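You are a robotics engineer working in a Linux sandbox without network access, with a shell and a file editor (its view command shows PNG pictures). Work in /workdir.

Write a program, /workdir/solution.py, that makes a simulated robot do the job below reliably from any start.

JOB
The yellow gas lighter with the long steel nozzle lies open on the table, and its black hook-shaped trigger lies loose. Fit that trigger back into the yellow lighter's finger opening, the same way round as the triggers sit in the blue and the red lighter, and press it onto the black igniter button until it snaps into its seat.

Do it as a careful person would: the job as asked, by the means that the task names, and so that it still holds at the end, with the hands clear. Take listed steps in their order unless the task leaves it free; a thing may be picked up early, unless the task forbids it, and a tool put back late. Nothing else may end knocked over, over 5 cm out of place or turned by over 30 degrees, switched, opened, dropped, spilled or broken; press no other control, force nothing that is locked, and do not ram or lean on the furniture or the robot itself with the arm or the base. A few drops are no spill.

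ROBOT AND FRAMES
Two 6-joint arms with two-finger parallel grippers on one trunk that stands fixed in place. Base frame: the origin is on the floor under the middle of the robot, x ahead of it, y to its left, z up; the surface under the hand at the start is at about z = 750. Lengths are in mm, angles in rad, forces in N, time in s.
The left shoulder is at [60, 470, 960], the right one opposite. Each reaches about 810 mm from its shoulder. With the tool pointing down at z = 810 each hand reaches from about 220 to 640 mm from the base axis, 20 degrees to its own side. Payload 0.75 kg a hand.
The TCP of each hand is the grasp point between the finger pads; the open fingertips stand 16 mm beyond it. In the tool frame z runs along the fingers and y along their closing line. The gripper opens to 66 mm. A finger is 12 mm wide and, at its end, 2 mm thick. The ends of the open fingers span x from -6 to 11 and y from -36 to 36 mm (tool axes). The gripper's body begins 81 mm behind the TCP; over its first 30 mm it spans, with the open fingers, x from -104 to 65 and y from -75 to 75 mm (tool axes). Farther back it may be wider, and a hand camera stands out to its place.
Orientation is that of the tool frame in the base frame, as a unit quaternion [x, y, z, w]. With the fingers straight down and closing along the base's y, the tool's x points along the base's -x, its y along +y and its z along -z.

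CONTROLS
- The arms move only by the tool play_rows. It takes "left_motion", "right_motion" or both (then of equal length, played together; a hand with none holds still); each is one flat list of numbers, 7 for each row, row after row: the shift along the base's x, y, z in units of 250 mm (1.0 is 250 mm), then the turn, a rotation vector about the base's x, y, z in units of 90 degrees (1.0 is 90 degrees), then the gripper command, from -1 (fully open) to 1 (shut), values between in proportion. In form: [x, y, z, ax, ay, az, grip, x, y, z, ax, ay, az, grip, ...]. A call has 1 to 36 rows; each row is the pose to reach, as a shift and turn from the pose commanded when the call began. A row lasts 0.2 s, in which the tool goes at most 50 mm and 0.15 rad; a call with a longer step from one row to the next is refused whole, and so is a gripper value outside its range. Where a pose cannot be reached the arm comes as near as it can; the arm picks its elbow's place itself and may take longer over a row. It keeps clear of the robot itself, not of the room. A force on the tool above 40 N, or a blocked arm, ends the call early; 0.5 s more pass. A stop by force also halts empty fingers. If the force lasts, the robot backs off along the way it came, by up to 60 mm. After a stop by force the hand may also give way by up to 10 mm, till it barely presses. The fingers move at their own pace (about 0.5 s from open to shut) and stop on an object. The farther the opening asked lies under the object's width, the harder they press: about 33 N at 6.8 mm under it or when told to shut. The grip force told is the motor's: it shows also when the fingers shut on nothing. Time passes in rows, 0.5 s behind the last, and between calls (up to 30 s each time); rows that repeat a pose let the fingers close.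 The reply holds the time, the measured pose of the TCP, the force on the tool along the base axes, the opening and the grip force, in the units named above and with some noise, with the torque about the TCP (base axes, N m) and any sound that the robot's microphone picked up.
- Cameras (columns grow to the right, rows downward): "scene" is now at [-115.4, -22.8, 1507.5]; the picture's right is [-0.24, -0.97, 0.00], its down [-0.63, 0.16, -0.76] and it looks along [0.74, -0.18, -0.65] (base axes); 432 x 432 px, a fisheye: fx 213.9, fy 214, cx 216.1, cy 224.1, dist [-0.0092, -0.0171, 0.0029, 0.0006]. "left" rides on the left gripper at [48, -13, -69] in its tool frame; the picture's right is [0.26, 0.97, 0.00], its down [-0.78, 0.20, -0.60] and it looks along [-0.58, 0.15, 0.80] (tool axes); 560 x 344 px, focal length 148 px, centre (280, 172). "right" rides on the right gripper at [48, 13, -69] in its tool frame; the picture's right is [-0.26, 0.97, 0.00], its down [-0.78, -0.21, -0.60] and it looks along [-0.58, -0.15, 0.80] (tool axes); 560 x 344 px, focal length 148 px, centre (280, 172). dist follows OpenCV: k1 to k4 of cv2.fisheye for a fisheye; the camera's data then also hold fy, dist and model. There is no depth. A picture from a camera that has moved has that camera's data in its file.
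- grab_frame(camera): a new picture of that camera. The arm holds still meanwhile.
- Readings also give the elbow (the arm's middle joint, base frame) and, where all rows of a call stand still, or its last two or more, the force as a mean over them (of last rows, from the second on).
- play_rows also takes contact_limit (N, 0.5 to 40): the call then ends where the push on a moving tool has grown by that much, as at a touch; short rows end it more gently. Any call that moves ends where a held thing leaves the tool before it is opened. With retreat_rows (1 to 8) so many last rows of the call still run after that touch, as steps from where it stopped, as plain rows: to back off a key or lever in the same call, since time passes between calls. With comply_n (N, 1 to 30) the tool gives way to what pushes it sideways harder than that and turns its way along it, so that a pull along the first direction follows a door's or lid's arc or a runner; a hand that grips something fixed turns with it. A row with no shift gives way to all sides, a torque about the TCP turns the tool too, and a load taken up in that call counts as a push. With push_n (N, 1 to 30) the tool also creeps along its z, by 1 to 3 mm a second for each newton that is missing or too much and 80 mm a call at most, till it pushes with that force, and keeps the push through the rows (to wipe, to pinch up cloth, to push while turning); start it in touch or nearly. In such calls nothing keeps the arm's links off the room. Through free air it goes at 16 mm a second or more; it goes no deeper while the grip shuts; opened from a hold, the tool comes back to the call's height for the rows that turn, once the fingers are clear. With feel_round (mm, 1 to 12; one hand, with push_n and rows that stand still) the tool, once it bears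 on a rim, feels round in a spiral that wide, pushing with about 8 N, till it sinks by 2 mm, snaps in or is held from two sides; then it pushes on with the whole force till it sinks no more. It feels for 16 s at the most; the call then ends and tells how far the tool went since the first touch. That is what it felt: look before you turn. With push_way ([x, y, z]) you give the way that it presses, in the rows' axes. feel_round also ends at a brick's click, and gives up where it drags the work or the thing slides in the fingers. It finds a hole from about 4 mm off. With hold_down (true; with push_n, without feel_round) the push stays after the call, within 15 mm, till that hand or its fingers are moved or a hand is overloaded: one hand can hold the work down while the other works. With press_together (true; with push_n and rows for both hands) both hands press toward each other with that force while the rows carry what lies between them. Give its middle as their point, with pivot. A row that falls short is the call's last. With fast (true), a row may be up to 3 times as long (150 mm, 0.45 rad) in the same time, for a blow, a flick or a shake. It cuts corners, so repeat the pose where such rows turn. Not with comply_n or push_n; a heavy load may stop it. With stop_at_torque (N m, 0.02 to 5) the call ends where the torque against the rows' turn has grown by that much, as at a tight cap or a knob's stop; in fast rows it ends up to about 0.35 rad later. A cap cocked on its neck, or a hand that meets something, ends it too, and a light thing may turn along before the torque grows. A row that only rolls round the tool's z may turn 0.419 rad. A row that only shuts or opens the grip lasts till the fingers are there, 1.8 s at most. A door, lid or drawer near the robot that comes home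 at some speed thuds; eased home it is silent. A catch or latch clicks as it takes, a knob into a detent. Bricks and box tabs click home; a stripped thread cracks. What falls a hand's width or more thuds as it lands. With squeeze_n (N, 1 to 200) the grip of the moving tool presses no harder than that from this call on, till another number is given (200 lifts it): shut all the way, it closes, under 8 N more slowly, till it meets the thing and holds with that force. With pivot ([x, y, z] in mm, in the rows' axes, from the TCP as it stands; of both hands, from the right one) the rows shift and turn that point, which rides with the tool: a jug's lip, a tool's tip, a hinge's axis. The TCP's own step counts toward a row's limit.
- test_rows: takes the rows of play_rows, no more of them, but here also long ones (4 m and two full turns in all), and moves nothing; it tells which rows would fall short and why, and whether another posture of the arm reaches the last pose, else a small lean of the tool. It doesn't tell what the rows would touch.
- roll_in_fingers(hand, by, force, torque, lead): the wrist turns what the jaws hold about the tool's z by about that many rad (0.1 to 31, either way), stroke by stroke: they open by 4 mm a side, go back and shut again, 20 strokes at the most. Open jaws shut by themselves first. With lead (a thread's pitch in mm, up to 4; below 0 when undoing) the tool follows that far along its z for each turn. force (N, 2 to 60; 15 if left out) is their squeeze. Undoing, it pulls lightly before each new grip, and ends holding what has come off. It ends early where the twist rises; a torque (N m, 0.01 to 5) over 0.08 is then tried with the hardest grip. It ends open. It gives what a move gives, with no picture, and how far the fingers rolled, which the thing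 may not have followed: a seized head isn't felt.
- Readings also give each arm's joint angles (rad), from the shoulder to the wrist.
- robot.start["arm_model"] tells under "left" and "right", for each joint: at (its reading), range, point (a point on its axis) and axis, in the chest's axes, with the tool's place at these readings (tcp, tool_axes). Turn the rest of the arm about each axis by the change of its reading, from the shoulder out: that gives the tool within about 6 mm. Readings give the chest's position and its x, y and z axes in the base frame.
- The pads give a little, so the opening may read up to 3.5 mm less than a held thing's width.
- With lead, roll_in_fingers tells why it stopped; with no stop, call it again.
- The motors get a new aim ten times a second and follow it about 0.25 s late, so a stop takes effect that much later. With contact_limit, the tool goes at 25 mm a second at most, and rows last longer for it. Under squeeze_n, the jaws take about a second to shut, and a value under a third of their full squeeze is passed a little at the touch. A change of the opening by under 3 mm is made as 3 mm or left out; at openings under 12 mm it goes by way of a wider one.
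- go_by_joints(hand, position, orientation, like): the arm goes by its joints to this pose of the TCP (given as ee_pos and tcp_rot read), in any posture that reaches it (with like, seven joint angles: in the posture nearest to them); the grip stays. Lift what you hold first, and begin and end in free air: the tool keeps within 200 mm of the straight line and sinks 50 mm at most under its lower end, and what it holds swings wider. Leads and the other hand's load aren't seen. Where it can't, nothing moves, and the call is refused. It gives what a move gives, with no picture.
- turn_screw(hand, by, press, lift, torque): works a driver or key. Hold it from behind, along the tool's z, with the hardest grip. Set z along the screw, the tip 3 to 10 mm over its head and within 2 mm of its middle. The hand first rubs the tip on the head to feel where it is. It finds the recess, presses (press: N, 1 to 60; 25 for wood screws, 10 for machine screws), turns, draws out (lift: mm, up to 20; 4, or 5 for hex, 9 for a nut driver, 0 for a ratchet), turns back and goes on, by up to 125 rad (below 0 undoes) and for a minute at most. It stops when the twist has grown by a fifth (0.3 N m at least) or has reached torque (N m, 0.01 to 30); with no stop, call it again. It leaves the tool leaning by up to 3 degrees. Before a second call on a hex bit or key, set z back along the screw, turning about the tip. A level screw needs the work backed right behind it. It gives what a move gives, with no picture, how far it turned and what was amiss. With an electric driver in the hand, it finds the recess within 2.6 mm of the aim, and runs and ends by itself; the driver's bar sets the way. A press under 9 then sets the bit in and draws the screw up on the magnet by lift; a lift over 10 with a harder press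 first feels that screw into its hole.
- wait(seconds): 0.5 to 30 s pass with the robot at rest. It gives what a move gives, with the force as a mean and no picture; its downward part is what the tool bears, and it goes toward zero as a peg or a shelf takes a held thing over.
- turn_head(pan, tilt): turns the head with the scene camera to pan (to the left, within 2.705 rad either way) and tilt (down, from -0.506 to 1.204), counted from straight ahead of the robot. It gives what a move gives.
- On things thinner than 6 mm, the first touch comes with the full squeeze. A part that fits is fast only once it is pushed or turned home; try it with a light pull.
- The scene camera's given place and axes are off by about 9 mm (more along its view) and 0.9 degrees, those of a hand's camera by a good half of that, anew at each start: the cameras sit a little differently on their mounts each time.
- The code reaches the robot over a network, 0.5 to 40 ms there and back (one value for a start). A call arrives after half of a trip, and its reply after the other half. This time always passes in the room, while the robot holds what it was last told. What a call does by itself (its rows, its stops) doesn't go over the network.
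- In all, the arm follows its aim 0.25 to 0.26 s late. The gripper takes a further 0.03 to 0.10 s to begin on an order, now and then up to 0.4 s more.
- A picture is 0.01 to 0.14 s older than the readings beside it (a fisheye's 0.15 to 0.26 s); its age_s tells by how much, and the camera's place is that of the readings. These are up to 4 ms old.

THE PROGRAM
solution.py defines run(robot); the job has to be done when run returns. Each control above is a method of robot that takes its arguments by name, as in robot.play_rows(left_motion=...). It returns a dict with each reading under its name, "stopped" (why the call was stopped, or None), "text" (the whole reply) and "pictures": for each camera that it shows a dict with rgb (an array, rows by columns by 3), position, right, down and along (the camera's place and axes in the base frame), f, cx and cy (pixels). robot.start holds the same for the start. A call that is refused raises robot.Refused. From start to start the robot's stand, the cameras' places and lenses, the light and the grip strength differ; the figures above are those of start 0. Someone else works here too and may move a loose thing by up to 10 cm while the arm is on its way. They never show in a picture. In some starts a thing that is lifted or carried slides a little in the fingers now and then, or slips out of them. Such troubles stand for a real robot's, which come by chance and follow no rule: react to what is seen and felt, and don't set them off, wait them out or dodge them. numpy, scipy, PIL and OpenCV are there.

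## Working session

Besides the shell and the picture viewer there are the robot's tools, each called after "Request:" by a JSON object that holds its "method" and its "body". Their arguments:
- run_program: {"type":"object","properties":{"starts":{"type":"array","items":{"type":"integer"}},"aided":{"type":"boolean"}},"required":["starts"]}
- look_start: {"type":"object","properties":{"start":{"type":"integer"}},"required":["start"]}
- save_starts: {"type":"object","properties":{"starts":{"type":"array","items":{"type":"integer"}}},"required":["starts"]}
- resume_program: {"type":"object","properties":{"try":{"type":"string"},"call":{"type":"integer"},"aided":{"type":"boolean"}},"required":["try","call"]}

Start 0 reads:
time_s: 0.0
left_ee_pos: [390.5, 303.7, 1008.9]
left_tcp_rot: [0.001, 1.0, 0.002, -0.005]
left_ft_force: [0.8, 0.6, 0.3]
left_ft_torque: [-0.04, -0.07, 0.0]
left_grip_width: 65.9
left_grip_force: 0.0
left_joint angles: [0.466, 0.054, 0.0, 1.676, 0.0, 1.424, 0.464]
left_elbow: [128.1, 436.1, 1255.9]
right_ee_pos: [347.5, -67.2, 1002.7]
right_tcp_rot: [-0.001, 1.0, -0.006, -0.004]
right_ft_force: [-0.6, -0.5, 0.3]
right_ft_torque: [-0.02, 0.04, -0.04]
right_grip_width: 65.9
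right_grip_force: 0.0
right_joint angles: [0.951, 0.508, 0.0, 1.031, 0.0, 1.616, 0.948]
right_elbow: [174.9, -309.1, 1192.9]
chest position: [0.1, 0.1, 959.9]
chest axes: [[1.0, -0.0002, 0.0], [0.0002, 1.0, 0.0], [0.0, 0.0, 1.0]]
head pan, tilt: [-0.244, 0.705]
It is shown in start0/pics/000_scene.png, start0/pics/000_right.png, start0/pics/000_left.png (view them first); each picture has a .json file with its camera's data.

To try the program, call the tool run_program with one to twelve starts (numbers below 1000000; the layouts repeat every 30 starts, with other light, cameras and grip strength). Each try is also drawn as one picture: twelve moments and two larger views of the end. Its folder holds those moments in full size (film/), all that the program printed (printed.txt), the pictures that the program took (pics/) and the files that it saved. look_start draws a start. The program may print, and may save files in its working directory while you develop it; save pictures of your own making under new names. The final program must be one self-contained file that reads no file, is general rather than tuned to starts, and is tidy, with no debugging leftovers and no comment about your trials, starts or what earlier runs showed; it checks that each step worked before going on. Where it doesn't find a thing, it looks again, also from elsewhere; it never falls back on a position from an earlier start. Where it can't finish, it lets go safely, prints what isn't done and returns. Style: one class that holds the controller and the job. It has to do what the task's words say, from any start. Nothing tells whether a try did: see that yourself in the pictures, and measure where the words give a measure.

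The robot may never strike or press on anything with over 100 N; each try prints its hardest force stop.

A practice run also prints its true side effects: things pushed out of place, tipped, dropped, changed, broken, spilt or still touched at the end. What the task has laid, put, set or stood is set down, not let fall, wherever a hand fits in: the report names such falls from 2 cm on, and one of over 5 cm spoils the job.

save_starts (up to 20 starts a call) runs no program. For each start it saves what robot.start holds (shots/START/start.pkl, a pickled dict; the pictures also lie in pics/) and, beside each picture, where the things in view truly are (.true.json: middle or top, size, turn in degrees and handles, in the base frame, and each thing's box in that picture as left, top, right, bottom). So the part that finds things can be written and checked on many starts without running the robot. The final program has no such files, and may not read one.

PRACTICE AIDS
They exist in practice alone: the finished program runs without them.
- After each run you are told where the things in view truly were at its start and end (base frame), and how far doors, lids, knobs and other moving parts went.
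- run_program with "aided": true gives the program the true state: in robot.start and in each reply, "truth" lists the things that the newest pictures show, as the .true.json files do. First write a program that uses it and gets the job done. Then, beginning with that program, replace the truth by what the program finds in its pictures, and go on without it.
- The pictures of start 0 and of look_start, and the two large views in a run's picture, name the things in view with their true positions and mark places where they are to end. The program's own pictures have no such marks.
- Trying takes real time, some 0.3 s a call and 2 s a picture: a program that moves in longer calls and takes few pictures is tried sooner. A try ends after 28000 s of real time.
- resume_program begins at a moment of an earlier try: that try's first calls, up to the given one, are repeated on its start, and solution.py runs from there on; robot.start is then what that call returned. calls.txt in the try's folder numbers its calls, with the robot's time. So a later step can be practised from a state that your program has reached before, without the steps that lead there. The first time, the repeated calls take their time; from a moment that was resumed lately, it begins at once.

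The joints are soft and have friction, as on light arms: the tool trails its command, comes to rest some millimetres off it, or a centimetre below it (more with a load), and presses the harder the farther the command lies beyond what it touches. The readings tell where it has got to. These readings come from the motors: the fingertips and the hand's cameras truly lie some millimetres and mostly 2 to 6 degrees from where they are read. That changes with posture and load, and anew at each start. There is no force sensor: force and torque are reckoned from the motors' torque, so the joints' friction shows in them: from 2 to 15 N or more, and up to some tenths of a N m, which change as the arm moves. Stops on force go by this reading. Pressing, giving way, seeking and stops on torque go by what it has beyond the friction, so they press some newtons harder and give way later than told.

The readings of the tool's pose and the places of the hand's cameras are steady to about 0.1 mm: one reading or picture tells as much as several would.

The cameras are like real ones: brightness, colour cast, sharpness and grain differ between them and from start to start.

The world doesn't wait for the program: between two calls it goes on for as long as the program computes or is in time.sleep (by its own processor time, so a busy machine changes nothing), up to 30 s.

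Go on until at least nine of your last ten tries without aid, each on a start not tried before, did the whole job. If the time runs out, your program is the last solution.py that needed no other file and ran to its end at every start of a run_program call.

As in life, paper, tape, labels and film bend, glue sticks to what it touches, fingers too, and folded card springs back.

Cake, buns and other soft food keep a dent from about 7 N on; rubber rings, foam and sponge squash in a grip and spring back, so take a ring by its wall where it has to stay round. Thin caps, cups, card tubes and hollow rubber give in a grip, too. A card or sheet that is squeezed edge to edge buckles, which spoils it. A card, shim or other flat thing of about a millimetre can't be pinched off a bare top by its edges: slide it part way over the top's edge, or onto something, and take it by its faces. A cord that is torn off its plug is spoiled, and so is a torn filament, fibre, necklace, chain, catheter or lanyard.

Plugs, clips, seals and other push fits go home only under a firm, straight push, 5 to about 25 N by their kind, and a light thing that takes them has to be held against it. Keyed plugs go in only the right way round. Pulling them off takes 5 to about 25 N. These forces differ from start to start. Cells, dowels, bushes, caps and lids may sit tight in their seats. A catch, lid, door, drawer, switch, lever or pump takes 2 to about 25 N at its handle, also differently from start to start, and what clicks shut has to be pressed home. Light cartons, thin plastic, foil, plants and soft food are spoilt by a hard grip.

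```bash
cd /workdir && ls -laR . | head -50 && cat start0/pics/*.json; nproc; free -g; python3 -c "import cv2, numpy, scipy; print(cv2.__version__, numpy.__version__, scipy.__version__)"; pip list 2>/dev/null
```

```text
.:
total 16
drwxr-xr-x  4 agent agent 4096 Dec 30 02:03 .
drwxr-xr-x 22 root  root  4096 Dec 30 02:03 ..
drwxr-xr-x  2 agent agent 4096 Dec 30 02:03 pics
drwxr-xr-x  3 agent agent 4096 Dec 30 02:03 start0

./pics:
total 8
drwxr-xr-x 2 agent agent 4096 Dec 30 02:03 .
drwxr-xr-x 4 agent agent 4096 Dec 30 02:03 ..

./start0:
total 12
drwxr-xr-x 3 agent agent 4096 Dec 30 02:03 .
drwxr-xr-x 4 agent agent 4096 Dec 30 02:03 ..
drwxr-xr-x 2 agent agent 4096 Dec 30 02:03 pics

./start0/pics:
total 800
drwxr-xr-x 2 agent agent   4096 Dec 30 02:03 .
drwxr-xr-x 3 agent agent   4096 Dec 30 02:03 ..
-rw-r--r-- 1 agent agent    194 Jan  1  1970 000_left.json
-rw-r--r-- 1 agent agent 275256 Jan  1  1970 000_left.png
-rw-r--r-- 1 agent agent    198 Jan  1  1970 000_right.json
-rw-r--r-- 1 agent agent 290130 Jan  1  1970 000_right.png
-rw-r--r-- 1 agent agent    271 Jan  1  1970 000_scene.json
-rw-r--r-- 1 agent agent 226703 Jan  1  1970 000_scene.png
{"position": [341.7, 291.3, 1078.7], "right": [-0.2542, 0.9671, 0.0073], "down": [0.7819, 0.201, 0.5901], "along": [0.5693, 0.1557, -0.8073], "f": 148.2, "cx": 280.0, "cy": 172.0, "age_s": 0.03}{"position": [300.0, -54.4, 1072.8], "right": [0.2539, 0.9671, -0.0138], "down": [0.7806, -0.1964, 0.5934], "along": [0.5711, -0.1613, -0.8048], "f": 148.2, "cx": 280.0, "cy": 172.0, "age_s": 0.047}{"position": [-115.4, -22.8, 1507.5], "right": [-0.2425, -0.9702, 0.0], "down": [-0.6283, 0.157, -0.762], "along": [0.7392, -0.1847, -0.6476], "f": 213.9, "cx": 216.1, "cy": 224.1, "fy": 214.0, "dist": [-0.0092, -0.0171, 0.0029, 0.0006], "model":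 "fisheye", "age_s": 0.2}2
               total        used        free      shared  buff/cache   available
Mem:               3           0           3           0           0           3
Swap:              0           0           0
4.12.0 2.3.5 1.16.1
```

View /workdir/start0/pics/000_scene.png

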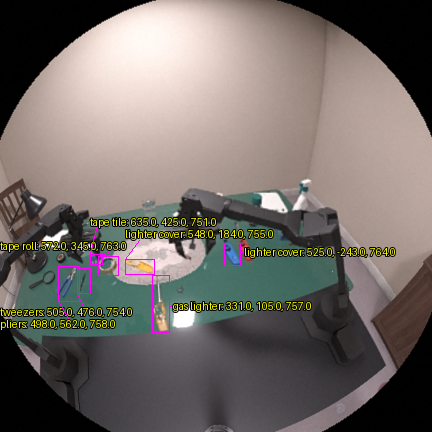

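View /workdir/start0/pics/000_right.png

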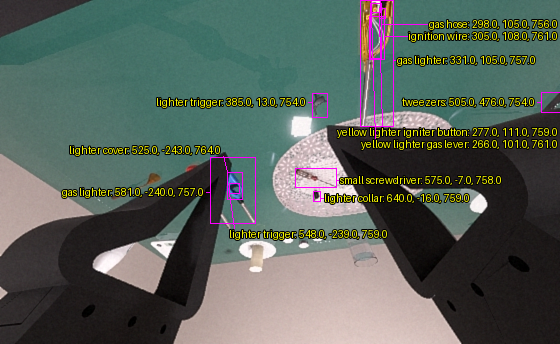

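View /workdir/start0/pics/000_left.png

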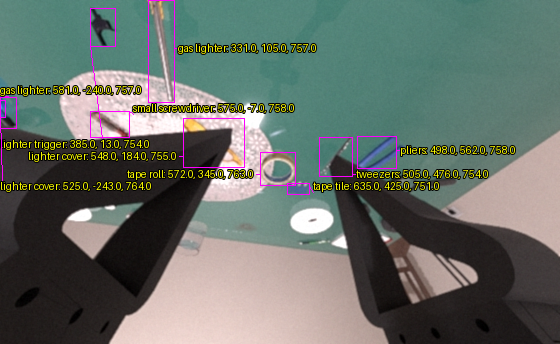

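Request:
{"method": "save_starts", "body": {"starts": [0,1,2,3,4,5,6,7,8,9,10,11,12,13,14,15,16,17,18,19]}}

```text
shots/0: start.pkl, pics/000_scene.true.json, pics/000_right.true.json, pics/000_left.true.json
shots/1: start.pkl, pics/000_scene.true.json, pics/000_right.true.json, pics/000_left.true.json
shots/2: start.pkl, pics/000_scene.true.json, pics/000_right.true.json, pics/000_left.true.json
shots/3: start.pkl, pics/000_scene.true.json, pics/000_right.true.json, pics/000_left.true.json
shots/4: start.pkl, pics/000_scene.true.json, pics/000_right.true.json, pics/000_left.true.json
shots/5: start.pkl, pics/000_scene.true.json, pics/000_right.true.json, pics/000_left.true.json
shots/6: start.pkl, pics/000_scene.true.json, pics/000_right.true.json, pics/000_left.true.json
shots/7: start.pkl, pics/000_scene.true.json, pics/000_right.true.json, pics/000_left.true.json
shots/8: start.pkl, pics/000_scene.true.json, pics/000_right.true.json, pics/000_left.true.json
shots/9: start.pkl, pics/000_scene.true.json, pics/000_right.true.json, pics/000_left.true.json
shots/10: start.pkl, pics/000_scene.true.json, pics/000_right.true.json, pics/000_left.true.json
shots/11: start.pkl, pics/000_scene.true.json, pics/000_right.true.json, pics/000_left.true.json
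shots/12: start.pkl, pics/000_scene.true.json, pics/000_right.true.json, pics/000_left.true.json
shots/13: start.pkl, pics/000_scene.true.json, pics/000_right.true.json, pics/000_left.true.json
shots/14: start.pkl, pics/000_scene.true.json, pics/000_right.true.json, pics/000_left.true.json
shots/15: start.pkl, pics/000_scene.true.json, pics/000_right.true.json, pics/000_left.true.json
shots/16: start.pkl, pics/000_scene.true.json, pics/000_right.true.json, pics/000_left.true.json
shots/17: start.pkl, pics/000_scene.true.json, pics/000_right.true.json, pics/000_left.true.json
shots/18: start.pkl, pics/000_scene.true.json, pics/000_right.true.json, pics/000_left.true.json
shots/19: start.pkl, pics/000_scene.true.json, pics/000_right.true.json, pics/000_left.true.json
```

Request:
{"method": "look_start", "body": {"start": 1}}

```text
time_s: 0.0
left_ee_pos: [333.7, 118.6, 989.6]
left_tcp_rot: [0.001, 1.0, 0.005, -0.004]
left_ft_force: [-0.4, 0.2, -0.8]
left_ft_torque: [-0.05, -0.05, -0.01]
left_grip_width: 66.1
left_grip_force: 0.1
left_joint angles: [0.909, 0.318, 0.0, 1.377, 0.0, 1.459, 0.908]
left_elbow: [151.9, 351.0, 1225.9]
right_ee_pos: [401.4, -192.0, 959.8]
right_tcp_rot: [0.0, 1.0, -0.004, -0.005]
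right_ft_force: [-0.1, 0.6, 0.3]
right_ft_torque: [-0.02, 0.0, 0.0]
right_grip_width: 66.1
right_grip_force: 0.1
right_joint angles: [0.684, 0.319, 0.0, 1.477, 0.0, 1.36, 0.682]
right_elbow: [176.9, -375.0, 1225.8]
chest position: [-0.2, -0.1, 960.0]
chest axes: [[1.0, -0.0002, 0.0], [0.0002, 1.0, 0.0], [0.0, 0.0, 1.0]]
head pan, tilt: [-0.536, 0.932]
pictures: runs/002_start1/pics/000_scene.png, runs/002_start1/pics/000_right.png, runs/002_start1/pics/000_left.png
```

```bash
cd /workdir && cat shots/0/pics/000_scene.true.json; echo; cat shots/0/pics/000_right.true.json; echo; ls shots/0/pics; python3 -c "
import pickle
d=pickle.load(open('shots/0/start.pkl','rb'))
for k,v in d.items():
    if k=='pictures':
        for c,p in v.items(): print(c,{a:(b if a!='rgb' else b.shape) for a,b in p.items()})
    else: print(k,':',v)
"
```

```text
{"time_s": 0.0, "things": [{"name": "yellow lighter igniter button", "centre": [277.0, 111.0, 759.0], "moves": "slides", "axis": [-1.0, 0.0, 0.0], "now": -0.0, "shut_open": [0.0, 4.0]}, {"name": "lighter trigger", "centre": [385.0, 13.0, 754.0], "size": [28.0, 45.0, 8.0], "yaw": -90.0, "tilt": 0, "foot_top_z": [750.0, 758.0]}, {"name": "ignition wire", "centre": [305.0, 108.0, 761.0], "corners": [[334.0, 99.0, 761.0], [315.0, 116.0, 760.0], [276.0, 95.0, 761.0], [276.0, 95.0, 761.0]], "top_z": 762.0}, {"name": "gas lighter", "centre": [331.0, 105.0, 757.0], "size": [270.0, 44.0, 15.0], "yaw": 0.0, "tilt": 0, "foot_top_z": [750.0, 765.0], "box": [152, 275, 169, 332]}, {"name": "gas hose", "centre": [298.0, 105.0, 756.0], "corners": [[334.0, 101.0, 759.0], [334.0, 101.0, 759.0], [259.0, 96.0, 759.0], [259.0, 96.0, 759.0]], "top_z": 760.0}, {"name": "yellow lighter gas lever", "centre": [266.0, 101.0, 761.0], "moves": "slides", "axis": [-1.0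, 0.0, 0.0], "now": -0.0, "shut_open": [0.0, 4.0]}, {"name": "tape roll", "centre": [572.0, 345.0, 763.0], "size": [90.0, 90.0, 24.0], "yaw": -70.0, "tilt": 1, "foot_top_z": [750.0, 775.0], "box": [98, 256, 118, 275]}, {"name": "lighter cover", "centre": [548.0, 184.0, 755.0], "size": [157.0, 44.0, 9.0], "yaw": 58.0, "tilt": 180, "foot_top_z": [751.0, 760.0], "box": [125, 259, 154, 274]}, {"name": "small screwdriver", "centre": [575.0, -7.0, 758.0], "size": [134.0, 15.0, 18.0], "yaw": 51.0, "tilt": 30, "foot_top_z": [747.0, 770.0]}, {"name": "tweezers", "centre": [505.0, 476.0, 754.0], "size": [128.0, 7.0, 9.0], "yaw": -8.0, "tilt": 0, "foot_top_z": [750.0, 759.0], "box": [77, 268, 90, 293]}, {"name": "lighter cover", "centre": [525.0, -243.0, 764.0], "size": [157.0, 44.0, 9.0], "yaw": 3.0, "tilt": 0, "foot_top_z": [759.0, 768.0], "box": [224, 243, 240, 265]}, {"name": "lighter trigger", "centre": [548.0, -239.0, 759.0], "size": [28.0, 44.0, 8.0], "yaw": -90.0, "tilt": 0, "foot_top_z": [755.0, 763.0]}, {"name": "gas lighter", "centre": [581.0, -240.0, 757.0], "size": [270.0, 44.0, 15.0], "yaw": 3.0, "tilt": 0, "foot_top_z": [750.0, 765.0]}, {"name": "pliers", "centre": [498.0, 562.0, 758.0], "size": [173.0, 40.0, 16.0], "yaw": -22.0, "tilt": 1, "foot_top_z": [748.0, 767.0], "handles": [[464.0, 585.0, 757.0]], "box": [58, 266, 79, 301]}, {"name": "tape tile", "centre": [635.0, 425.0, 751.0], "size": [60.0, 40.0, 3.0], "yaw": -82.0, "tilt": 0, "foot_top_z": [750.0, 753.0], "box": [90, 254, 102, 264]}, {"name": "lighter collar", "centre": [640.0, -16.0, 759.0], "size": [32.0, 19.0, 16.0], "yaw": -174.0, "tilt": 180, "foot_top_z": [751.0, 767.0]}]}
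{"time_s": 0.0, "things": [{"name": "yellow lighter igniter button", "centre": [277.0, 111.0, 759.0], "moves": "slides", "axis": [-1.0, 0.0, 0.0], "now": -0.0, "shut_open": [0.0, 4.0], "box": [379, 8, 385, 18]}, {"name": "lighter trigger", "centre": [385.0, 13.0, 754.0], "size": [28.0, 45.0, 8.0], "yaw": -90.0, "tilt": 0, "foot_top_z": [750.0, 758.0], "box": [312, 93, 327, 117]}, {"name": "ignition wire", "centre": [305.0, 108.0, 761.0], "corners": [[334.0, 99.0, 761.0], [315.0, 116.0, 760.0], [276.0, 95.0, 761.0], [276.0, 95.0, 761.0]], "top_z": 762.0, "box": [369, 16, 384, 59]}, {"name": "gas lighter", "centre": [331.0, 105.0, 757.0], "size": [270.0, 44.0, 15.0], "yaw": 0.0, "tilt": 0, "foot_top_z": [750.0, 765.0], "box": [360, 0, 393, 126]}, {"name": "gas hose", "centre": [298.0, 105.0, 756.0], "corners": [[334.0, 101.0, 759.0], [334.0, 101.0, 759.0], [259.0, 96.0, 759.0], [259.0, 96.0, 759.0]], "top_z": 760.0, "box": [370, 3, 381, 58]}, {"name": "yellow lighter gas lever", "centre": [266.0, 101.0, 761.0], "moves": "slides", "axis": [-1.0, 0.0, 0.0], "now": -0.0, "shut_open": [0.0, 4.0], "box": [371, 0, 380, 12]}, {"name": "tape roll", "centre": [572.0, 345.0, 763.0], "size": [90.0, 90.0, 24.0], "yaw": -70.0, "tilt": 1, "foot_top_z": [750.0, 775.0]}, {"name": "lighter cover", "centre": [548.0, 184.0, 755.0], "size": [157.0, 44.0, 9.0], "yaw": 58.0, "tilt": 180, "foot_top_z": [751.0, 760.0]}, {"name": "small screwdriver", "centre": [575.0, -7.0, 758.0], "size": [134.0, 15.0, 18.0], "yaw": 51.0, "tilt": 30, "foot_top_z": [747.0, 770.0], "box": [295, 168, 336, 187]}, {"name": "tweezers", "centre": [505.0, 476.0, 754.0], "size": [128.0, 7.0, 9.0], "yaw": -8.0, "tilt": 0, "foot_top_z": [750.0, 759.0], "box": [541, 92, 560, 112]}, {"name": "lighter cover", "centre": [525.0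, -243.0, 764.0], "size": [157.0, 44.0, 9.0], "yaw": 3.0, "tilt": 0, "foot_top_z": [759.0, 768.0], "box": [227, 172, 242, 199]}, {"name": "lighter trigger", "centre": [548.0, -239.0, 759.0], "size": [28.0, 44.0, 8.0], "yaw": -90.0, "tilt": 0, "foot_top_z": [755.0, 763.0], "box": [229, 183, 239, 193]}, {"name": "gas lighter", "centre": [581.0, -240.0, 757.0], "size": [270.0, 44.0, 15.0], "yaw": 3.0, "tilt": 0, "foot_top_z": [750.0, 765.0], "box": [210, 157, 255, 223]}, {"name": "pliers", "centre": [498.0, 562.0, 758.0], "size": [173.0, 40.0, 16.0], "yaw": -22.0, "tilt": 1, "foot_top_z": [748.0, 767.0], "handles": [[464.0, 585.0, 757.0]]}, {"name": "tape tile", "centre": [635.0, 425.0, 751.0], "size": [60.0, 40.0, 3.0], "yaw": -82.0, "tilt": 0, "foot_top_z": [750.0, 753.0]}, {"name": "lighter collar", "centre": [640.0, -16.0, 759.0], "size": [32.0, 19.0, 16.0], "yaw": -174.0, "tilt": 180, "foot_top_z": [751.0, 767.0], "box": [313, 191, 320, 201]}]}
000_left.json
000_left.png
000_left.true.json
000_right.json
000_right.png
000_right.true.json
000_scene.json
000_scene.png
000_scene.true.json
stopped : None
text : time_s: 0.0
left_ee_pos: [390.5, 303.7, 1008.9]
left_tcp_rot: [0.001, 1.0, 0.002, -0.005]
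left_ft_force: [0.8, 0.6, 0.3]
left_ft_torque: [-0.04, -0.07, 0.0]
left_grip_width: 65.9
left_grip_force: 0.0
left_joint angles: [0.466, 0.054, 0.0, 1.676, 0.0, 1.424, 0.464]
left_elbow: [128.1, 436.1, 1255.9]
right_ee_pos: [347.5, -67.2, 1002.7]
right_tcp_rot: [-0.001, 1.0, -0.006, -0.004]
right_ft_force: [-0.6, -0.5, 0.3]
right_ft_torque: [-0.02, 0.04, -0.04]
right_grip_width: 65.9
right_grip_force: 0.0
right_joint angles: [0.951, 0.508, 0.0, 1.031, 0.0, 1.616, 0.948]
right_elbow: [174.9, -309.1, 1192.9]
chest position: [0.1, 0.1, 959.9]
chest axes: [[1.0, -0.0002, 0.0], [0.0002, 1.0, 0.0], [0.0, 0.0, 1.0]]
head pan, tilt: [-0.244, 0.705]
time_s : 0.0
left_ee_pos : [390.5, 303.7, 1008.9]
left_tcp_rot : [0.001, 1.0, 0.002, -0.005]
left_ft_force : [0.8, 0.6, 0.3]
left_ft_torque : [-0.04, -0.07, 0.0]
left_grip_width : 65.9
left_grip_force : 0.0
left_joint angles : [0.466, 0.054, 0.0, 1.676, 0.0, 1.424, 0.464]
left_elbow : [128.1, 436.1, 1255.9]
right_ee_pos : [347.5, -67.2, 1002.7]
right_tcp_rot : [-0.001, 1.0, -0.006, -0.004]
right_ft_force : [-0.6, -0.5, 0.3]
right_ft_torque : [-0.02, 0.04, -0.04]
right_grip_width : 65.9
right_grip_force : 0.0
right_joint angles : [0.951, 0.508, 0.0, 1.031, 0.0, 1.616, 0.948]
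right_elbow : [174.9, -309.1, 1192.9]
chest position : [0.1, 0.1, 959.9]
chest axes : [[1.0, -0.0002, 0.0], [0.0002, 1.0, 0.0], [0.0, 0.0, 1.0]]
head pan, tilt : [-0.244, 0.705]
scene {'position': array([-115.4,  -22.8, 1507.5]), 'right': array([-0.2425, -0.9702,  0.    ]), 'down': array([-0.6283,  0.157 , -0.762 ]), 'along': array([ 0.7392, -0.1847, -0.6476]), 'f': 213.9, 'cx': 216.1, 'cy': 224.1, 'fy': 214.0, 'dist': array([-0.0092, -0.0171,  0.0029,  0.0006]), 'model': 'fisheye', 'age_s': 0.2, 'rgb': (432, 432, 3)}
right {'position': array([ 300. ,  -54.4, 1072.8]), 'right': array([ 0.2539,  0.9671, -0.0138]), 'down': array([ 0.7806, -0.1964,  0.5934]), 'along': array([ 0.5711, -0.1613, -0.8048]), 'f': 148.2, 'cx': 280.0, 'cy': 172.0, 'age_s': 0.047, 'rgb': (344, 560, 3)}
left {'position': array([ 341.7,  291.3, 1078.7]), 'right': array([-0.2542,  0.9671,  0.0073]), 'down': array([0.7819, 0.201 , 0.5901]), 'along': array([ 0.5693,  0.1557, -0.8073]), 'f': 148.2, 'cx': 280.0, 'cy': 172.0, 'age_s': 0.03, 'rgb': (344, 560, 3)}
arm_model : {'left': {'at': [0.46653, 0.05498, 0.0, 1.67534, 0.00017, 1.42384, 0.46373], 'range': [[-3.05433, 3.05433], [-1.81514, 1.22173], [0.0, 0.0], [0.03491, 3.10669], [-3.05433, 3.05433], [-1.8326, 2.19911], [-3.05433, 3.05433]], 'point': [[60.0, 470.0, -48.1], [60.0, 470.0, 0.0], [60.0, 470.0, 0.0], [127.8, 435.8, 296.3], [304.2, 347.0, 264.5], [392.4, 302.6, 248.7], [391.2, 303.2, 143.9]], 'axis': [[0.0, 0.0, -1.0], [0.4497, 0.8932, 0.0], [0.0, 0.0, 0.0], [0.4497, 0.8932, 0.0], [-0.8818, 0.444, 0.1587], [0.4497, 0.8932, -0.0002], [0.0112, -0.0054, 0.9999]], 'slides': [False, False, False, False, False, False, False], 'tcp': [390.2, 303.7, 48.9], 'tool_axes': [[-0.9999, 0.0019, 0.0104], [0.002, 1.0, 0.0054], [-0.0104, 0.0054, -0.9999]]}, 'right':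 {'at': [0.95086, 0.50772, 0.0, 1.03236, 0.00017, 1.61617, 0.94824], 'range': [[-3.05433, 3.05433], [-1.81514, 1.22173], [0.0, 0.0], [0.03491, 3.10669], [-3.05433, 3.05433], [-1.8326, 2.19911], [-3.05433, 3.05433]], 'point': [[60.0, -470.0, -48.0], [60.0, -470.0, 0.0], [60.0, -470.0, 0.0], [175.0, -308.9, 233.2], [291.1, -146.2, 239.4], [349.2, -64.9, 242.5], [348.2, -66.1, 137.7]], 'axis': [[0.0, 0.0, 1.0], [-0.8139, 0.5809, 0.0], [0.0, 0.0, 0.0], [-0.8139, 0.5809, 0.0], [0.5807, 0.8136, 0.0308], [-0.8139, 0.5809, 0.0002], [-0.0087, -0.0118, -0.9999]], 'slides': [False, False, False, False, False, False, False], 'tcp': [347.5, -67.2, 42.7], 'tool_axes': [[-1.0, -0.0019, 0.0079], [-0.002, 0.9999, -0.0118], [-0.0079, -0.0118, -0.9999]]}}
```

View /workdir/runs/002_start1/pics/000_scene.png

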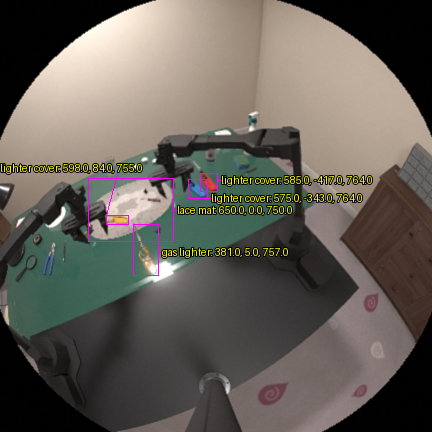

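View /workdir/runs/002_start1/pics/000_right.png

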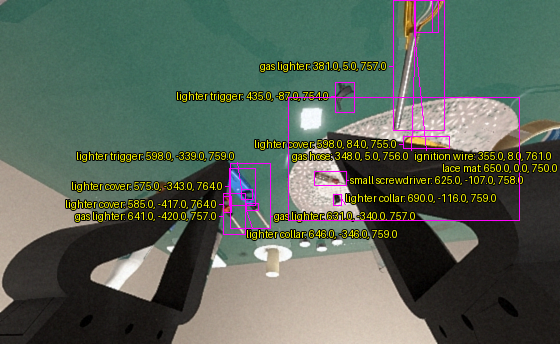

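Request:
{"method": "save_starts", "body": {"starts": [20,21,22,23,24,25,26,27,28,29]}}

```text
shots/20: start.pkl, pics/000_scene.true.json, pics/000_right.true.json, pics/000_left.true.json
shots/21: start.pkl, pics/000_scene.true.json, pics/000_right.true.json, pics/000_left.true.json
shots/22: start.pkl, pics/000_scene.true.json, pics/000_right.true.json, pics/000_left.true.json
shots/23: start.pkl, pics/000_scene.true.json, pics/000_right.true.json, pics/000_left.true.json
shots/24: start.pkl, pics/000_scene.true.json, pics/000_right.true.json, pics/000_left.true.json
shots/25: start.pkl, pics/000_scene.true.json, pics/000_right.true.json, pics/000_left.true.json
shots/26: start.pkl, pics/000_scene.true.json, pics/000_right.true.json, pics/000_left.true.json
shots/27: start.pkl, pics/000_scene.true.json, pics/000_right.true.json, pics/000_left.true.json
shots/28: start.pkl, pics/000_scene.true.json, pics/000_right.true.json, pics/000_left.true.json
shots/29: start.pkl, pics/000_scene.true.json, pics/000_right.true.json, pics/000_left.true.json
```

```bash
cd /workdir && python3 -c "
import json,pickle,os
for s in range(30):
    if not os.path.exists(f'shots/{s}'): continue
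    T={}
    for c in ['scene','left','right']:
        for t in json.load(open(f'shots/{s}/pics/000_{c}.true.json'))['things']:
            T[(t['name'],tuple(t['centre']))]=t
    d=pickle.load(open(f'shots/{s}/start.pkl','rb'))
    print(s, d['left_ee_pos'],d['right_ee_pos'],d['head pan, tilt'], d['chest position'])
    for (n,c),t in sorted(T.items()):
        if n in('lighter trigger','gas lighter','yellow lighter igniter button'): print('    ',n,c,t.get('yaw'),t.get('tilt'),t.get('size'),t.get('axis'))
"
```

```text
0 [390.5, 303.7, 1008.9] [347.5, -67.2, 1002.7] [-0.244, 0.705] [0.1, 0.1, 959.9]
     gas lighter (331.0, 105.0, 757.0) 0.0 0 [270.0, 44.0, 15.0] None
     gas lighter (581.0, -240.0, 757.0) 3.0 0 [270.0, 44.0, 15.0] None
     lighter trigger (385.0, 13.0, 754.0) -90.0 0 [28.0, 45.0, 8.0] None
     lighter trigger (548.0, -239.0, 759.0) -90.0 0 [28.0, 44.0, 8.0] None
     yellow lighter igniter button (277.0, 111.0, 759.0) None None None [-1.0, 0.0, 0.0]
1 [333.7, 118.6, 989.6] [401.4, -192.0, 959.8] [-0.536, 0.932] [-0.2, -0.1, 960.0]
     gas lighter (381.0, 5.0, 757.0) 0.0 0 [270.0, 44.0, 15.0] None
     gas lighter (631.0, -340.0, 757.0) 3.0 0 [270.0, 44.0, 15.0] None
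     gas lighter (641.0, -420.0, 757.0) -4.0 0 [270.0, 44.0, 15.0] None
     lighter trigger (435.0, -87.0, 754.0) -90.0 0 [28.0, 45.0, 8.0] None
     lighter trigger (598.0, -339.0, 759.0) -90.0 0 [28.0, 44.0, 8.0] None
2 [364.7, 254.4, 958.6] [347.2, -68.9, 970.6] [-0.372, 1.201] [0.1, -0.0, 960.1]
     gas lighter (381.0, 105.0, 757.0) 0.0 0 [270.0, 44.0, 15.0] None
     gas lighter (631.0, -240.0, 757.0) 3.0 0 [270.0, 44.0, 15.0] None
     lighter trigger (435.0, 13.0, 754.0) -90.0 0 [28.0, 45.0, 8.0] None
     lighter trigger (598.0, -239.0, 759.0) -90.0 0 [28.0, 44.0, 8.0] None
     yellow lighter igniter button (327.0, 111.0, 759.0) None None None [-1.0, 0.0, 0.0]
3 [366.3, 202.7, 1039.3] [334.2, -114.4, 978.0] [-0.415, 1.201] [-0.1, -0.1, 960.1]
     gas lighter (381.0, 55.0, 757.0) 0.0 0 [270.0, 44.0, 15.0] None
     gas lighter (631.0, -290.0, 757.0) 3.0 0 [270.0, 44.0, 15.0] None
     lighter trigger (435.0, -37.0, 754.0) -90.0 0 [28.0, 45.0, 8.0] None
     yellow lighter igniter button (327.0, 61.0, 759.0) None None None [-1.0, 0.0, 0.0]
4 [361.2, 211.5, 1018.8] [336.2, -110.4, 993.3] [0.782, 0.824] [0.0, -0.0, 959.9]
     gas lighter (331.0, 105.0, 757.0) 0.0 0 [270.0, 44.0, 15.0] None
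     gas lighter (581.0, -240.0, 757.0) 3.0 0 [270.0, 44.0, 15.0] None
     lighter trigger (385.0, 13.0, 754.0) -90.0 0 [28.0, 45.0, 8.0] None
     lighter trigger (548.0, -239.0, 759.0) -90.0 0 [28.0, 44.0, 8.0] None
     yellow lighter igniter button (277.0, 111.0, 759.0) None None None [-1.0, 0.0, 0.0]
5 [342.7, 90.0, 1030.3] [377.4, -179.7, 997.2] [-0.531, 1.201] [0.0, -0.0, 960.1]
     gas lighter (381.0, 5.0, 757.0) 0.0 0 [270.0, 44.0, 15.0] None
     gas lighter (631.0, -340.0, 757.0) 3.0 0 [270.0, 44.0, 15.0] None
     gas lighter (641.0, -420.0, 757.0) -4.0 0 [270.0, 44.0, 15.0] None
     lighter trigger (435.0, -87.0, 754.0) -90.0 0 [28.0, 45.0, 8.0] None
     lighter trigger (598.0, -339.0, 759.0) -90.0 0 [28.0, 44.0, 8.0] None
     lighter trigger (608.0, -415.0, 759.0) -90.0 0 [29.0, 43.0, 8.0] None
     yellow lighter igniter button (327.0, 11.0, 759.0) None None None [-1.0, 0.0, 0.0]
6 [383.0, 292.4, 1012.8] [286.1, -43.3, 915.5] [-0.323, 0.836] [-0.1, -0.0, 960.0]
     gas lighter (381.0, 105.0, 757.0) 0.0 0 [270.0, 44.0, 15.0] None
     gas lighter (631.0, -240.0, 757.0) 3.0 0 [270.0, 44.0, 15.0] None
     lighter trigger (435.0, 13.0, 754.0) -90.0 0 [28.0, 45.0, 8.0] None
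     yellow lighter igniter button (327.0, 111.0, 759.0) None None None [-1.0, 0.0, 0.0]
7 [378.5, 176.4, 991.1] [383.7, -165.7, 945.7] [-0.372, 1.066] [-0.1, 0.1, 959.8]
     gas lighter (381.0, 55.0, 757.0) 0.0 0 [270.0, 44.0, 15.0] None
     gas lighter (631.0, -290.0, 757.0) 3.0 0 [270.0, 44.0, 15.0] None
     gas lighter (641.0, -370.0, 757.0) -4.0 0 [270.0, 44.0, 15.0] None
     lighter trigger (435.0, -37.0, 754.0) -90.0 0 [28.0, 45.0, 8.0] None
     lighter trigger (598.0, -289.0, 759.0) -90.0 0 [28.0, 44.0, 8.0] None
     lighter trigger (608.0, -365.0, 759.0) -90.0 0 [29.0, 43.0, 8.0] None
8 [428.4, 307.7, 992.5] [284.8, -51.5, 915.4] [0.29, 0.813] [0.0, -0.0, 959.7]
     gas lighter (331.0, 105.0, 757.0) 0.0 0 [270.0, 44.0, 15.0] None
     gas lighter (581.0, -240.0, 757.0) 3.0 0 [270.0, 44.0, 15.0] None
     lighter trigger (385.0, 13.0, 754.0) -90.0 0 [28.0, 45.0, 8.0] None
     yellow lighter igniter button (277.0, 111.0, 759.0) None None None [-1.0, 0.0, 0.0]
9 [343.1, 87.0, 990.1] [377.6, -234.5, 940.5] [-0.077, 0.714] [0.2, 0.1, 960.1]
     gas lighter (381.0, 5.0, 757.0) 0.0 0 [270.0, 44.0, 15.0] None
     gas lighter (631.0, -340.0, 757.0) 3.0 0 [270.0, 44.0, 15.0] None
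     gas lighter (641.0, -420.0, 757.0) -4.0 0 [270.0, 44.0, 15.0] None
     lighter trigger (435.0, -87.0, 754.0) -90.0 0 [28.0, 45.0, 8.0] None
     lighter trigger (598.0, -339.0, 759.0) -90.0 0 [28.0, 44.0, 8.0] None
     yellow lighter igniter button (327.0, 11.0, 759.0) None None None [-1.0, 0.0, 0.0]
10 [427.9, 325.9, 1030.5] [404.2, -103.0, 941.8] [0.241, 0.946] [0.0, -0.1, 960.0]
     gas lighter (381.0, 105.0, 757.0) 0.0 0 [270.0, 44.0, 15.0] None
     gas lighter (631.0, -240.0, 757.0) 3.0 0 [270.0, 44.0, 15.0] None
     gas lighter (642.0, -320.0, 757.0) -4.0 0 [270.0, 44.0, 15.0] None
     lighter trigger (435.0, 13.0, 754.0) -90.0 0 [28.0, 45.0, 8.0] None
     lighter trigger (598.0, -239.0, 759.0) -90.0 0 [28.0, 44.0, 8.0] None
     yellow lighter igniter button (327.0, 111.0, 759.0) None None None [-1.0, 0.0, 0.0]
11 [328.1, 133.4, 997.3] [317.1, -157.8, 1033.0] [0.386, 0.653] [-0.2, 0.0, 960.1]
     gas lighter (381.0, 55.0, 757.0) 0.0 0 [270.0, 44.0, 15.0] None
     gas lighter (631.0, -290.0, 757.0) 3.0 0 [270.0, 44.0, 15.0] None
     gas lighter (642.0, -370.0, 757.0) -4.0 0 [270.0, 44.0, 15.0] None
     lighter trigger (435.0, -37.0, 754.0) -90.0 0 [28.0, 45.0, 8.0] None
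     lighter trigger (598.0, -289.0, 759.0) -90.0 0 [28.0, 44.0, 8.0] None
12 [353.4, 224.6, 1036.8] [285.2, -47.0, 938.2] [0.817, 1.201] [-0.1, -0.0, 960.2]
     gas lighter (331.0, 105.0, 757.0) 0.0 0 [270.0, 44.0, 15.0] None
     gas lighter (581.0, -240.0, 757.0) 3.0 0 [270.0, 44.0, 15.0] None
     lighter trigger (385.0, 13.0, 754.0) -90.0 0 [28.0, 45.0, 8.0] None
     lighter trigger (548.0, -239.0, 759.0) -90.0 0 [28.0, 44.0, 8.0] None
13 [391.9, 144.5, 967.4] [436.0, -234.6, 964.7] [-0.457, 0.901] [-0.2, -0.0, 960.1]
     gas lighter (381.0, 5.0, 757.0) 0.0 0 [270.0, 44.0, 15.0] None
     gas lighter (631.0, -340.0, 757.0) 3.0 0 [270.0, 44.0, 15.0] None
     gas lighter (641.0, -420.0, 757.0) -4.0 0 [270.0, 44.0, 15.0] None
     lighter trigger (435.0, -87.0, 754.0) -90.0 0 [28.0, 45.0, 8.0] None
     lighter trigger (598.0, -339.0, 759.0) -90.0 0 [28.0, 44.0, 8.0] None
     yellow lighter igniter button (327.0, 11.0, 759.0) None None None [-1.0, 0.0, 0.0]
14 [378.4, 258.0, 1001.2] [285.3, -48.3, 958.2] [0.771, 1.162] [0.0, -0.1, 959.9]
     gas lighter (381.0, 105.0, 757.0) 0.0 0 [270.0, 44.0, 15.0] None
     gas lighter (631.0, -240.0, 757.0) 3.0 0 [270.0, 44.0, 15.0] None
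     lighter trigger (435.0, 13.0, 754.0) -90.0 0 [28.0, 45.0, 8.0] None
     yellow lighter igniter button (327.0, 111.0, 759.0) None None None [-1.0, 0.0, 0.0]
15 [325.0, 140.8, 1017.9] [396.6, -131.9, 960.5] [-0.433, 1.107] [0.2, 0.1, 960.1]
     gas lighter (381.0, 55.0, 757.0) 0.0 0 [270.0, 44.0, 15.0] None
     gas lighter (631.0, -290.0, 757.0) 3.0 0 [270.0, 44.0, 15.0] None
     gas lighter (642.0, -370.0, 757.0) -4.0 0 [270.0, 44.0, 15.0] None
     lighter trigger (435.0, -37.0, 754.0) -90.0 0 [28.0, 45.0, 8.0] None
     lighter trigger (598.0, -289.0, 759.0) -90.0 0 [28.0, 44.0, 8.0] None
     yellow lighter igniter button (327.0, 61.0, 759.0) None None None [-1.0, 0.0, 0.0]
16 [362.1, 284.5, 1029.2] [348.0, -62.8, 959.8] [0.037, 0.778] [0.2, -0.0, 960.0]
     gas lighter (331.0, 105.0, 757.0) 0.0 0 [270.0, 44.0, 15.0] None
     gas lighter (581.0, -240.0, 757.0) 3.0 0 [270.0, 44.0, 15.0] None
     lighter trigger (385.0, 13.0, 754.0) -90.0 0 [28.0, 45.0, 8.0] None
     lighter trigger (548.0, -239.0, 759.0) -90.0 0 [28.0, 44.0, 8.0] None
17 [337.7, 107.6, 1018.8] [454.8, -306.4, 993.0] [-0.065, 0.593] [-0.0, 0.0, 960.0]
     gas lighter (381.0, 5.0, 757.0) 0.0 0 [270.0, 44.0, 15.0] None
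     gas lighter (631.0, -340.0, 757.0) 3.0 0 [270.0, 44.0, 15.0] None
     gas lighter (641.0, -420.0, 757.0) -4.0 0 [270.0, 44.0, 15.0] None
     lighter trigger (435.0, -87.0, 754.0) -90.0 0 [28.0, 45.0, 8.0] None
     lighter trigger (598.0, -339.0, 759.0) -90.0 0 [28.0, 44.0, 8.0] None
     lighter trigger (608.0, -415.0, 759.0) -90.0 0 [29.0, 43.0, 8.0] None
18 [366.7, 200.3, 963.7] [337.7, -106.6, 1026.6] [0.494, 1.002] [-0.1, 0.1, 960.2]
     gas lighter (381.0, 105.0, 757.0) 0.0 0 [270.0, 44.0, 15.0] None
     gas lighter (631.0, -240.0, 757.0) 3.0 0 [270.0, 44.0, 15.0] None
     gas lighter (642.0, -320.0, 757.0) -4.0 0 [270.0, 44.0, 15.0] None
     lighter trigger (435.0, 13.0, 754.0) -90.0 0 [28.0, 45.0, 8.0] None
     lighter trigger (598.0, -239.0, 759.0) -90.0 0 [28.0, 44.0, 8.0] None
19 [387.8, 156.7, 959.6] [376.4, -181.2, 951.2] [0.267, 1.098] [0.0, -0.1, 960.1]
     gas lighter (381.0, 55.0, 757.0) 0.0 0 [270.0, 44.0, 15.0] None
     gas lighter (631.0, -290.0, 757.0) 3.0 0 [270.0, 44.0, 15.0] None
     gas lighter (641.0, -370.0, 757.0) -4.0 0 [270.0, 44.0, 15.0] None
     lighter trigger (435.0, -37.0, 754.0) -90.0 0 [28.0, 45.0, 8.0] None
     lighter trigger (598.0, -289.0, 759.0) -90.0 0 [28.0, 44.0, 8.0] None
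     yellow lighter igniter button (327.0, 61.0, 759.0) None None None [-1.0, 0.0, 0.0]
20 [336.5, 110.7, 989.6] [351.0, -226.9, 965.1] [-0.155, 0.628] [0.0, -0.1, 960.1]
     gas lighter (381.0, 5.0, 757.0) 0.0 0 [270.0, 44.0, 15.0] None
     gas lighter (631.0, -340.0, 757.0) 3.0 0 [270.0, 44.0, 15.0] None
     gas lighter (642.0, -420.0, 757.0) -4.0 0 [270.0, 44.0, 15.0] None
     lighter trigger (435.0, -87.0, 754.0) -90.0 0 [28.0, 45.0, 8.0] None
     lighter trigger (598.0, -339.0, 759.0) -90.0 0 [28.0, 44.0, 8.0] None
     lighter trigger (608.0, -415.0, 759.0) -90.0 0 [29.0, 43.0, 8.0] None
     yellow lighter igniter button (327.0, 11.0, 759.0) None None None [-1.0, 0.0, 0.0]
21 [412.8, 231.5, 976.4] [286.0, -45.1, 1040.9] [0.611, 0.581] [-0.0, 0.0, 960.0]
     gas lighter (381.0, 105.0, 757.0) 0.0 0 [270.0, 44.0, 15.0] None
     lighter trigger (435.0, 13.0, 754.0) -90.0 0 [28.0, 45.0, 8.0] None
22 [370.0, 194.1, 1005.2] [387.8, -154.6, 962.5] [-0.641, 1.054] [0.1, 0.1, 960.1]
     gas lighter (381.0, 55.0, 757.0) 0.0 0 [270.0, 44.0, 15.0] None
     gas lighter (631.0, -290.0, 757.0) 3.0 0 [270.0, 44.0, 15.0] None
     gas lighter (641.0, -370.0, 757.0) -4.0 0 [270.0, 44.0, 15.0] None
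     lighter trigger (435.0, -37.0, 754.0) -90.0 0 [28.0, 45.0, 8.0] None
     lighter trigger (598.0, -289.0, 759.0) -90.0 0 [28.0, 44.0, 8.0] None
     lighter trigger (608.0, -365.0, 759.0) -90.0 0 [29.0, 43.0, 8.0] None
23 [393.7, 140.8, 962.3] [455.2, -271.3, 953.3] [-0.489, 0.778] [-0.0, 0.1, 960.1]
     gas lighter (381.0, 5.0, 757.0) 0.0 0 [270.0, 44.0, 15.0] None
     gas lighter (631.0, -340.0, 757.0) 3.0 0 [270.0, 44.0, 15.0] None
     gas lighter (641.0, -420.0, 757.0) -4.0 0 [270.0, 44.0, 15.0] None
     lighter trigger (435.0, -87.0, 754.0) -90.0 0 [28.0, 45.0, 8.0] None
     lighter trigger (598.0, -339.0, 759.0) -90.0 0 [28.0, 44.0, 8.0] None
     lighter trigger (608.0, -415.0, 759.0) -90.0 0 [29.0, 43.0, 8.0] None
     yellow lighter igniter button (327.0, 11.0, 759.0) None None None [-1.0, 0.0, 0.0]
24 [357.4, 216.7, 989.4] [337.3, -107.8, 985.2] [0.061, 0.616] [0.0, 0.1, 959.9]
     gas lighter (381.0, 105.0, 757.0) 0.0 0 [270.0, 44.0, 15.0] None
     gas lighter (631.0, -240.0, 757.0) 3.0 0 [270.0, 44.0, 15.0] None
     gas lighter (642.0, -320.0, 757.0) -4.0 0 [270.0, 44.0, 15.0] None
     lighter trigger (435.0, 13.0, 754.0) -90.0 0 [28.0, 45.0, 8.0] None
     lighter trigger (598.0, -239.0, 759.0) -90.0 0 [28.0, 44.0, 8.0] None
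25 [388.7, 153.2, 954.1] [337.0, -108.6, 1035.2] [-0.328, 0.641] [-0.0, 0.0, 960.1]
     gas lighter (381.0, 55.0, 757.0) 0.0 0 [270.0, 44.0, 15.0] None
     gas lighter (631.0, -290.0, 757.0) 3.0 0 [270.0, 44.0, 15.0] None
     lighter trigger (435.0, -37.0, 754.0) -90.0 0 [28.0, 45.0, 8.0] None
     yellow lighter igniter button (327.0, 61.0, 759.0) None None None [-1.0, 0.0, 0.0]
26 [401.7, 114.5, 936.8] [374.9, -184.8, 973.4] [-0.066, 1.091] [0.0, 0.1, 960.2]
     gas lighter (381.0, 5.0, 757.0) 0.0 0 [270.0, 44.0, 15.0] None
     gas lighter (631.0, -340.0, 757.0) 3.0 0 [270.0, 44.0, 15.0] None
     lighter trigger (435.0, -87.0, 754.0) -90.0 0 [28.0, 45.0, 8.0] None
     lighter trigger (598.0, -339.0, 759.0) -90.0 0 [28.0, 44.0, 8.0] None
     yellow lighter igniter button (327.0, 11.0, 759.0) None None None [-1.0, 0.0, 0.0]
27 [412.8, 266.6, 1021.0] [285.9, -46.6, 946.9] [0.672, 0.852] [0.0, -0.1, 960.0]
     gas lighter (381.0, 105.0, 757.0) 0.0 0 [270.0, 44.0, 15.0] None
     gas lighter (631.0, -240.0, 757.0) 3.0 0 [270.0, 44.0, 15.0] None
     lighter trigger (435.0, 13.0, 754.0) -90.0 0 [28.0, 45.0, 8.0] None
     lighter trigger (598.0, -239.0, 759.0) -90.0 0 [28.0, 44.0, 8.0] None
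28 [329.3, 131.5, 1010.1] [330.4, -127.1, 1002.8] [0.03, 1.201] [0.1, -0.0, 960.0]
     gas lighter (381.0, 55.0, 757.0) 0.0 0 [270.0, 44.0, 15.0] None
     gas lighter (631.0, -290.0, 757.0) 3.0 0 [270.0, 44.0, 15.0] None
     gas lighter (641.0, -370.0, 757.0) -4.0 0 [270.0, 44.0, 15.0] None
     lighter trigger (435.0, -37.0, 754.0) -90.0 0 [28.0, 45.0, 8.0] None
     lighter trigger (598.0, -289.0, 759.0) -90.0 0 [28.0, 44.0, 8.0] None
29 [329.5, 128.9, 987.6] [400.1, -121.1, 965.6] [-0.585, 1.201] [0.0, -0.1, 959.9]
     gas lighter (381.0, 55.0, 757.0) 0.0 0 [270.0, 44.0, 15.0] None
     gas lighter (631.0, -290.0, 757.0) 3.0 0 [270.0, 44.0, 15.0] None
     lighter trigger (435.0, -37.0, 754.0) -90.0 0 [28.0, 45.0, 8.0] None
     lighter trigger (598.0, -289.0, 759.0) -90.0 0 [28.0, 44.0, 8.0] None
     yellow lighter igniter button (327.0, 61.0, 759.0) None None None [-1.0, 0.0, 0.0]
```

```bash
cd /workdir && mkdir -p v && cat > crop.py <<'E'
import sys,cv2
def crop(p,x0,y0,x1,y1,s,out):
    im=cv2.imread(p)[y0:y1,x0:x1]
    cv2.imwrite(out,cv2.resize(im,None,fx=s,fy=s,interpolation=cv2.INTER_CUBIC))
if __name__=='__main__':
    a=sys.argv
    crop(a[1],*map(int,a[2:6]),float(a[6]),a[7])
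E
python3 crop.py shots/6/pics/000_right.png 0 0 560 344 2.5 v/a.png; python3 crop.py shots/8/pics/000_right.png 0 0 560 344 2.5 v/b.png;  python3 crop.py shots/26/pics/000_left.png 0 0 560 344 2.5 v/c.png
```

```text
(no output)
```

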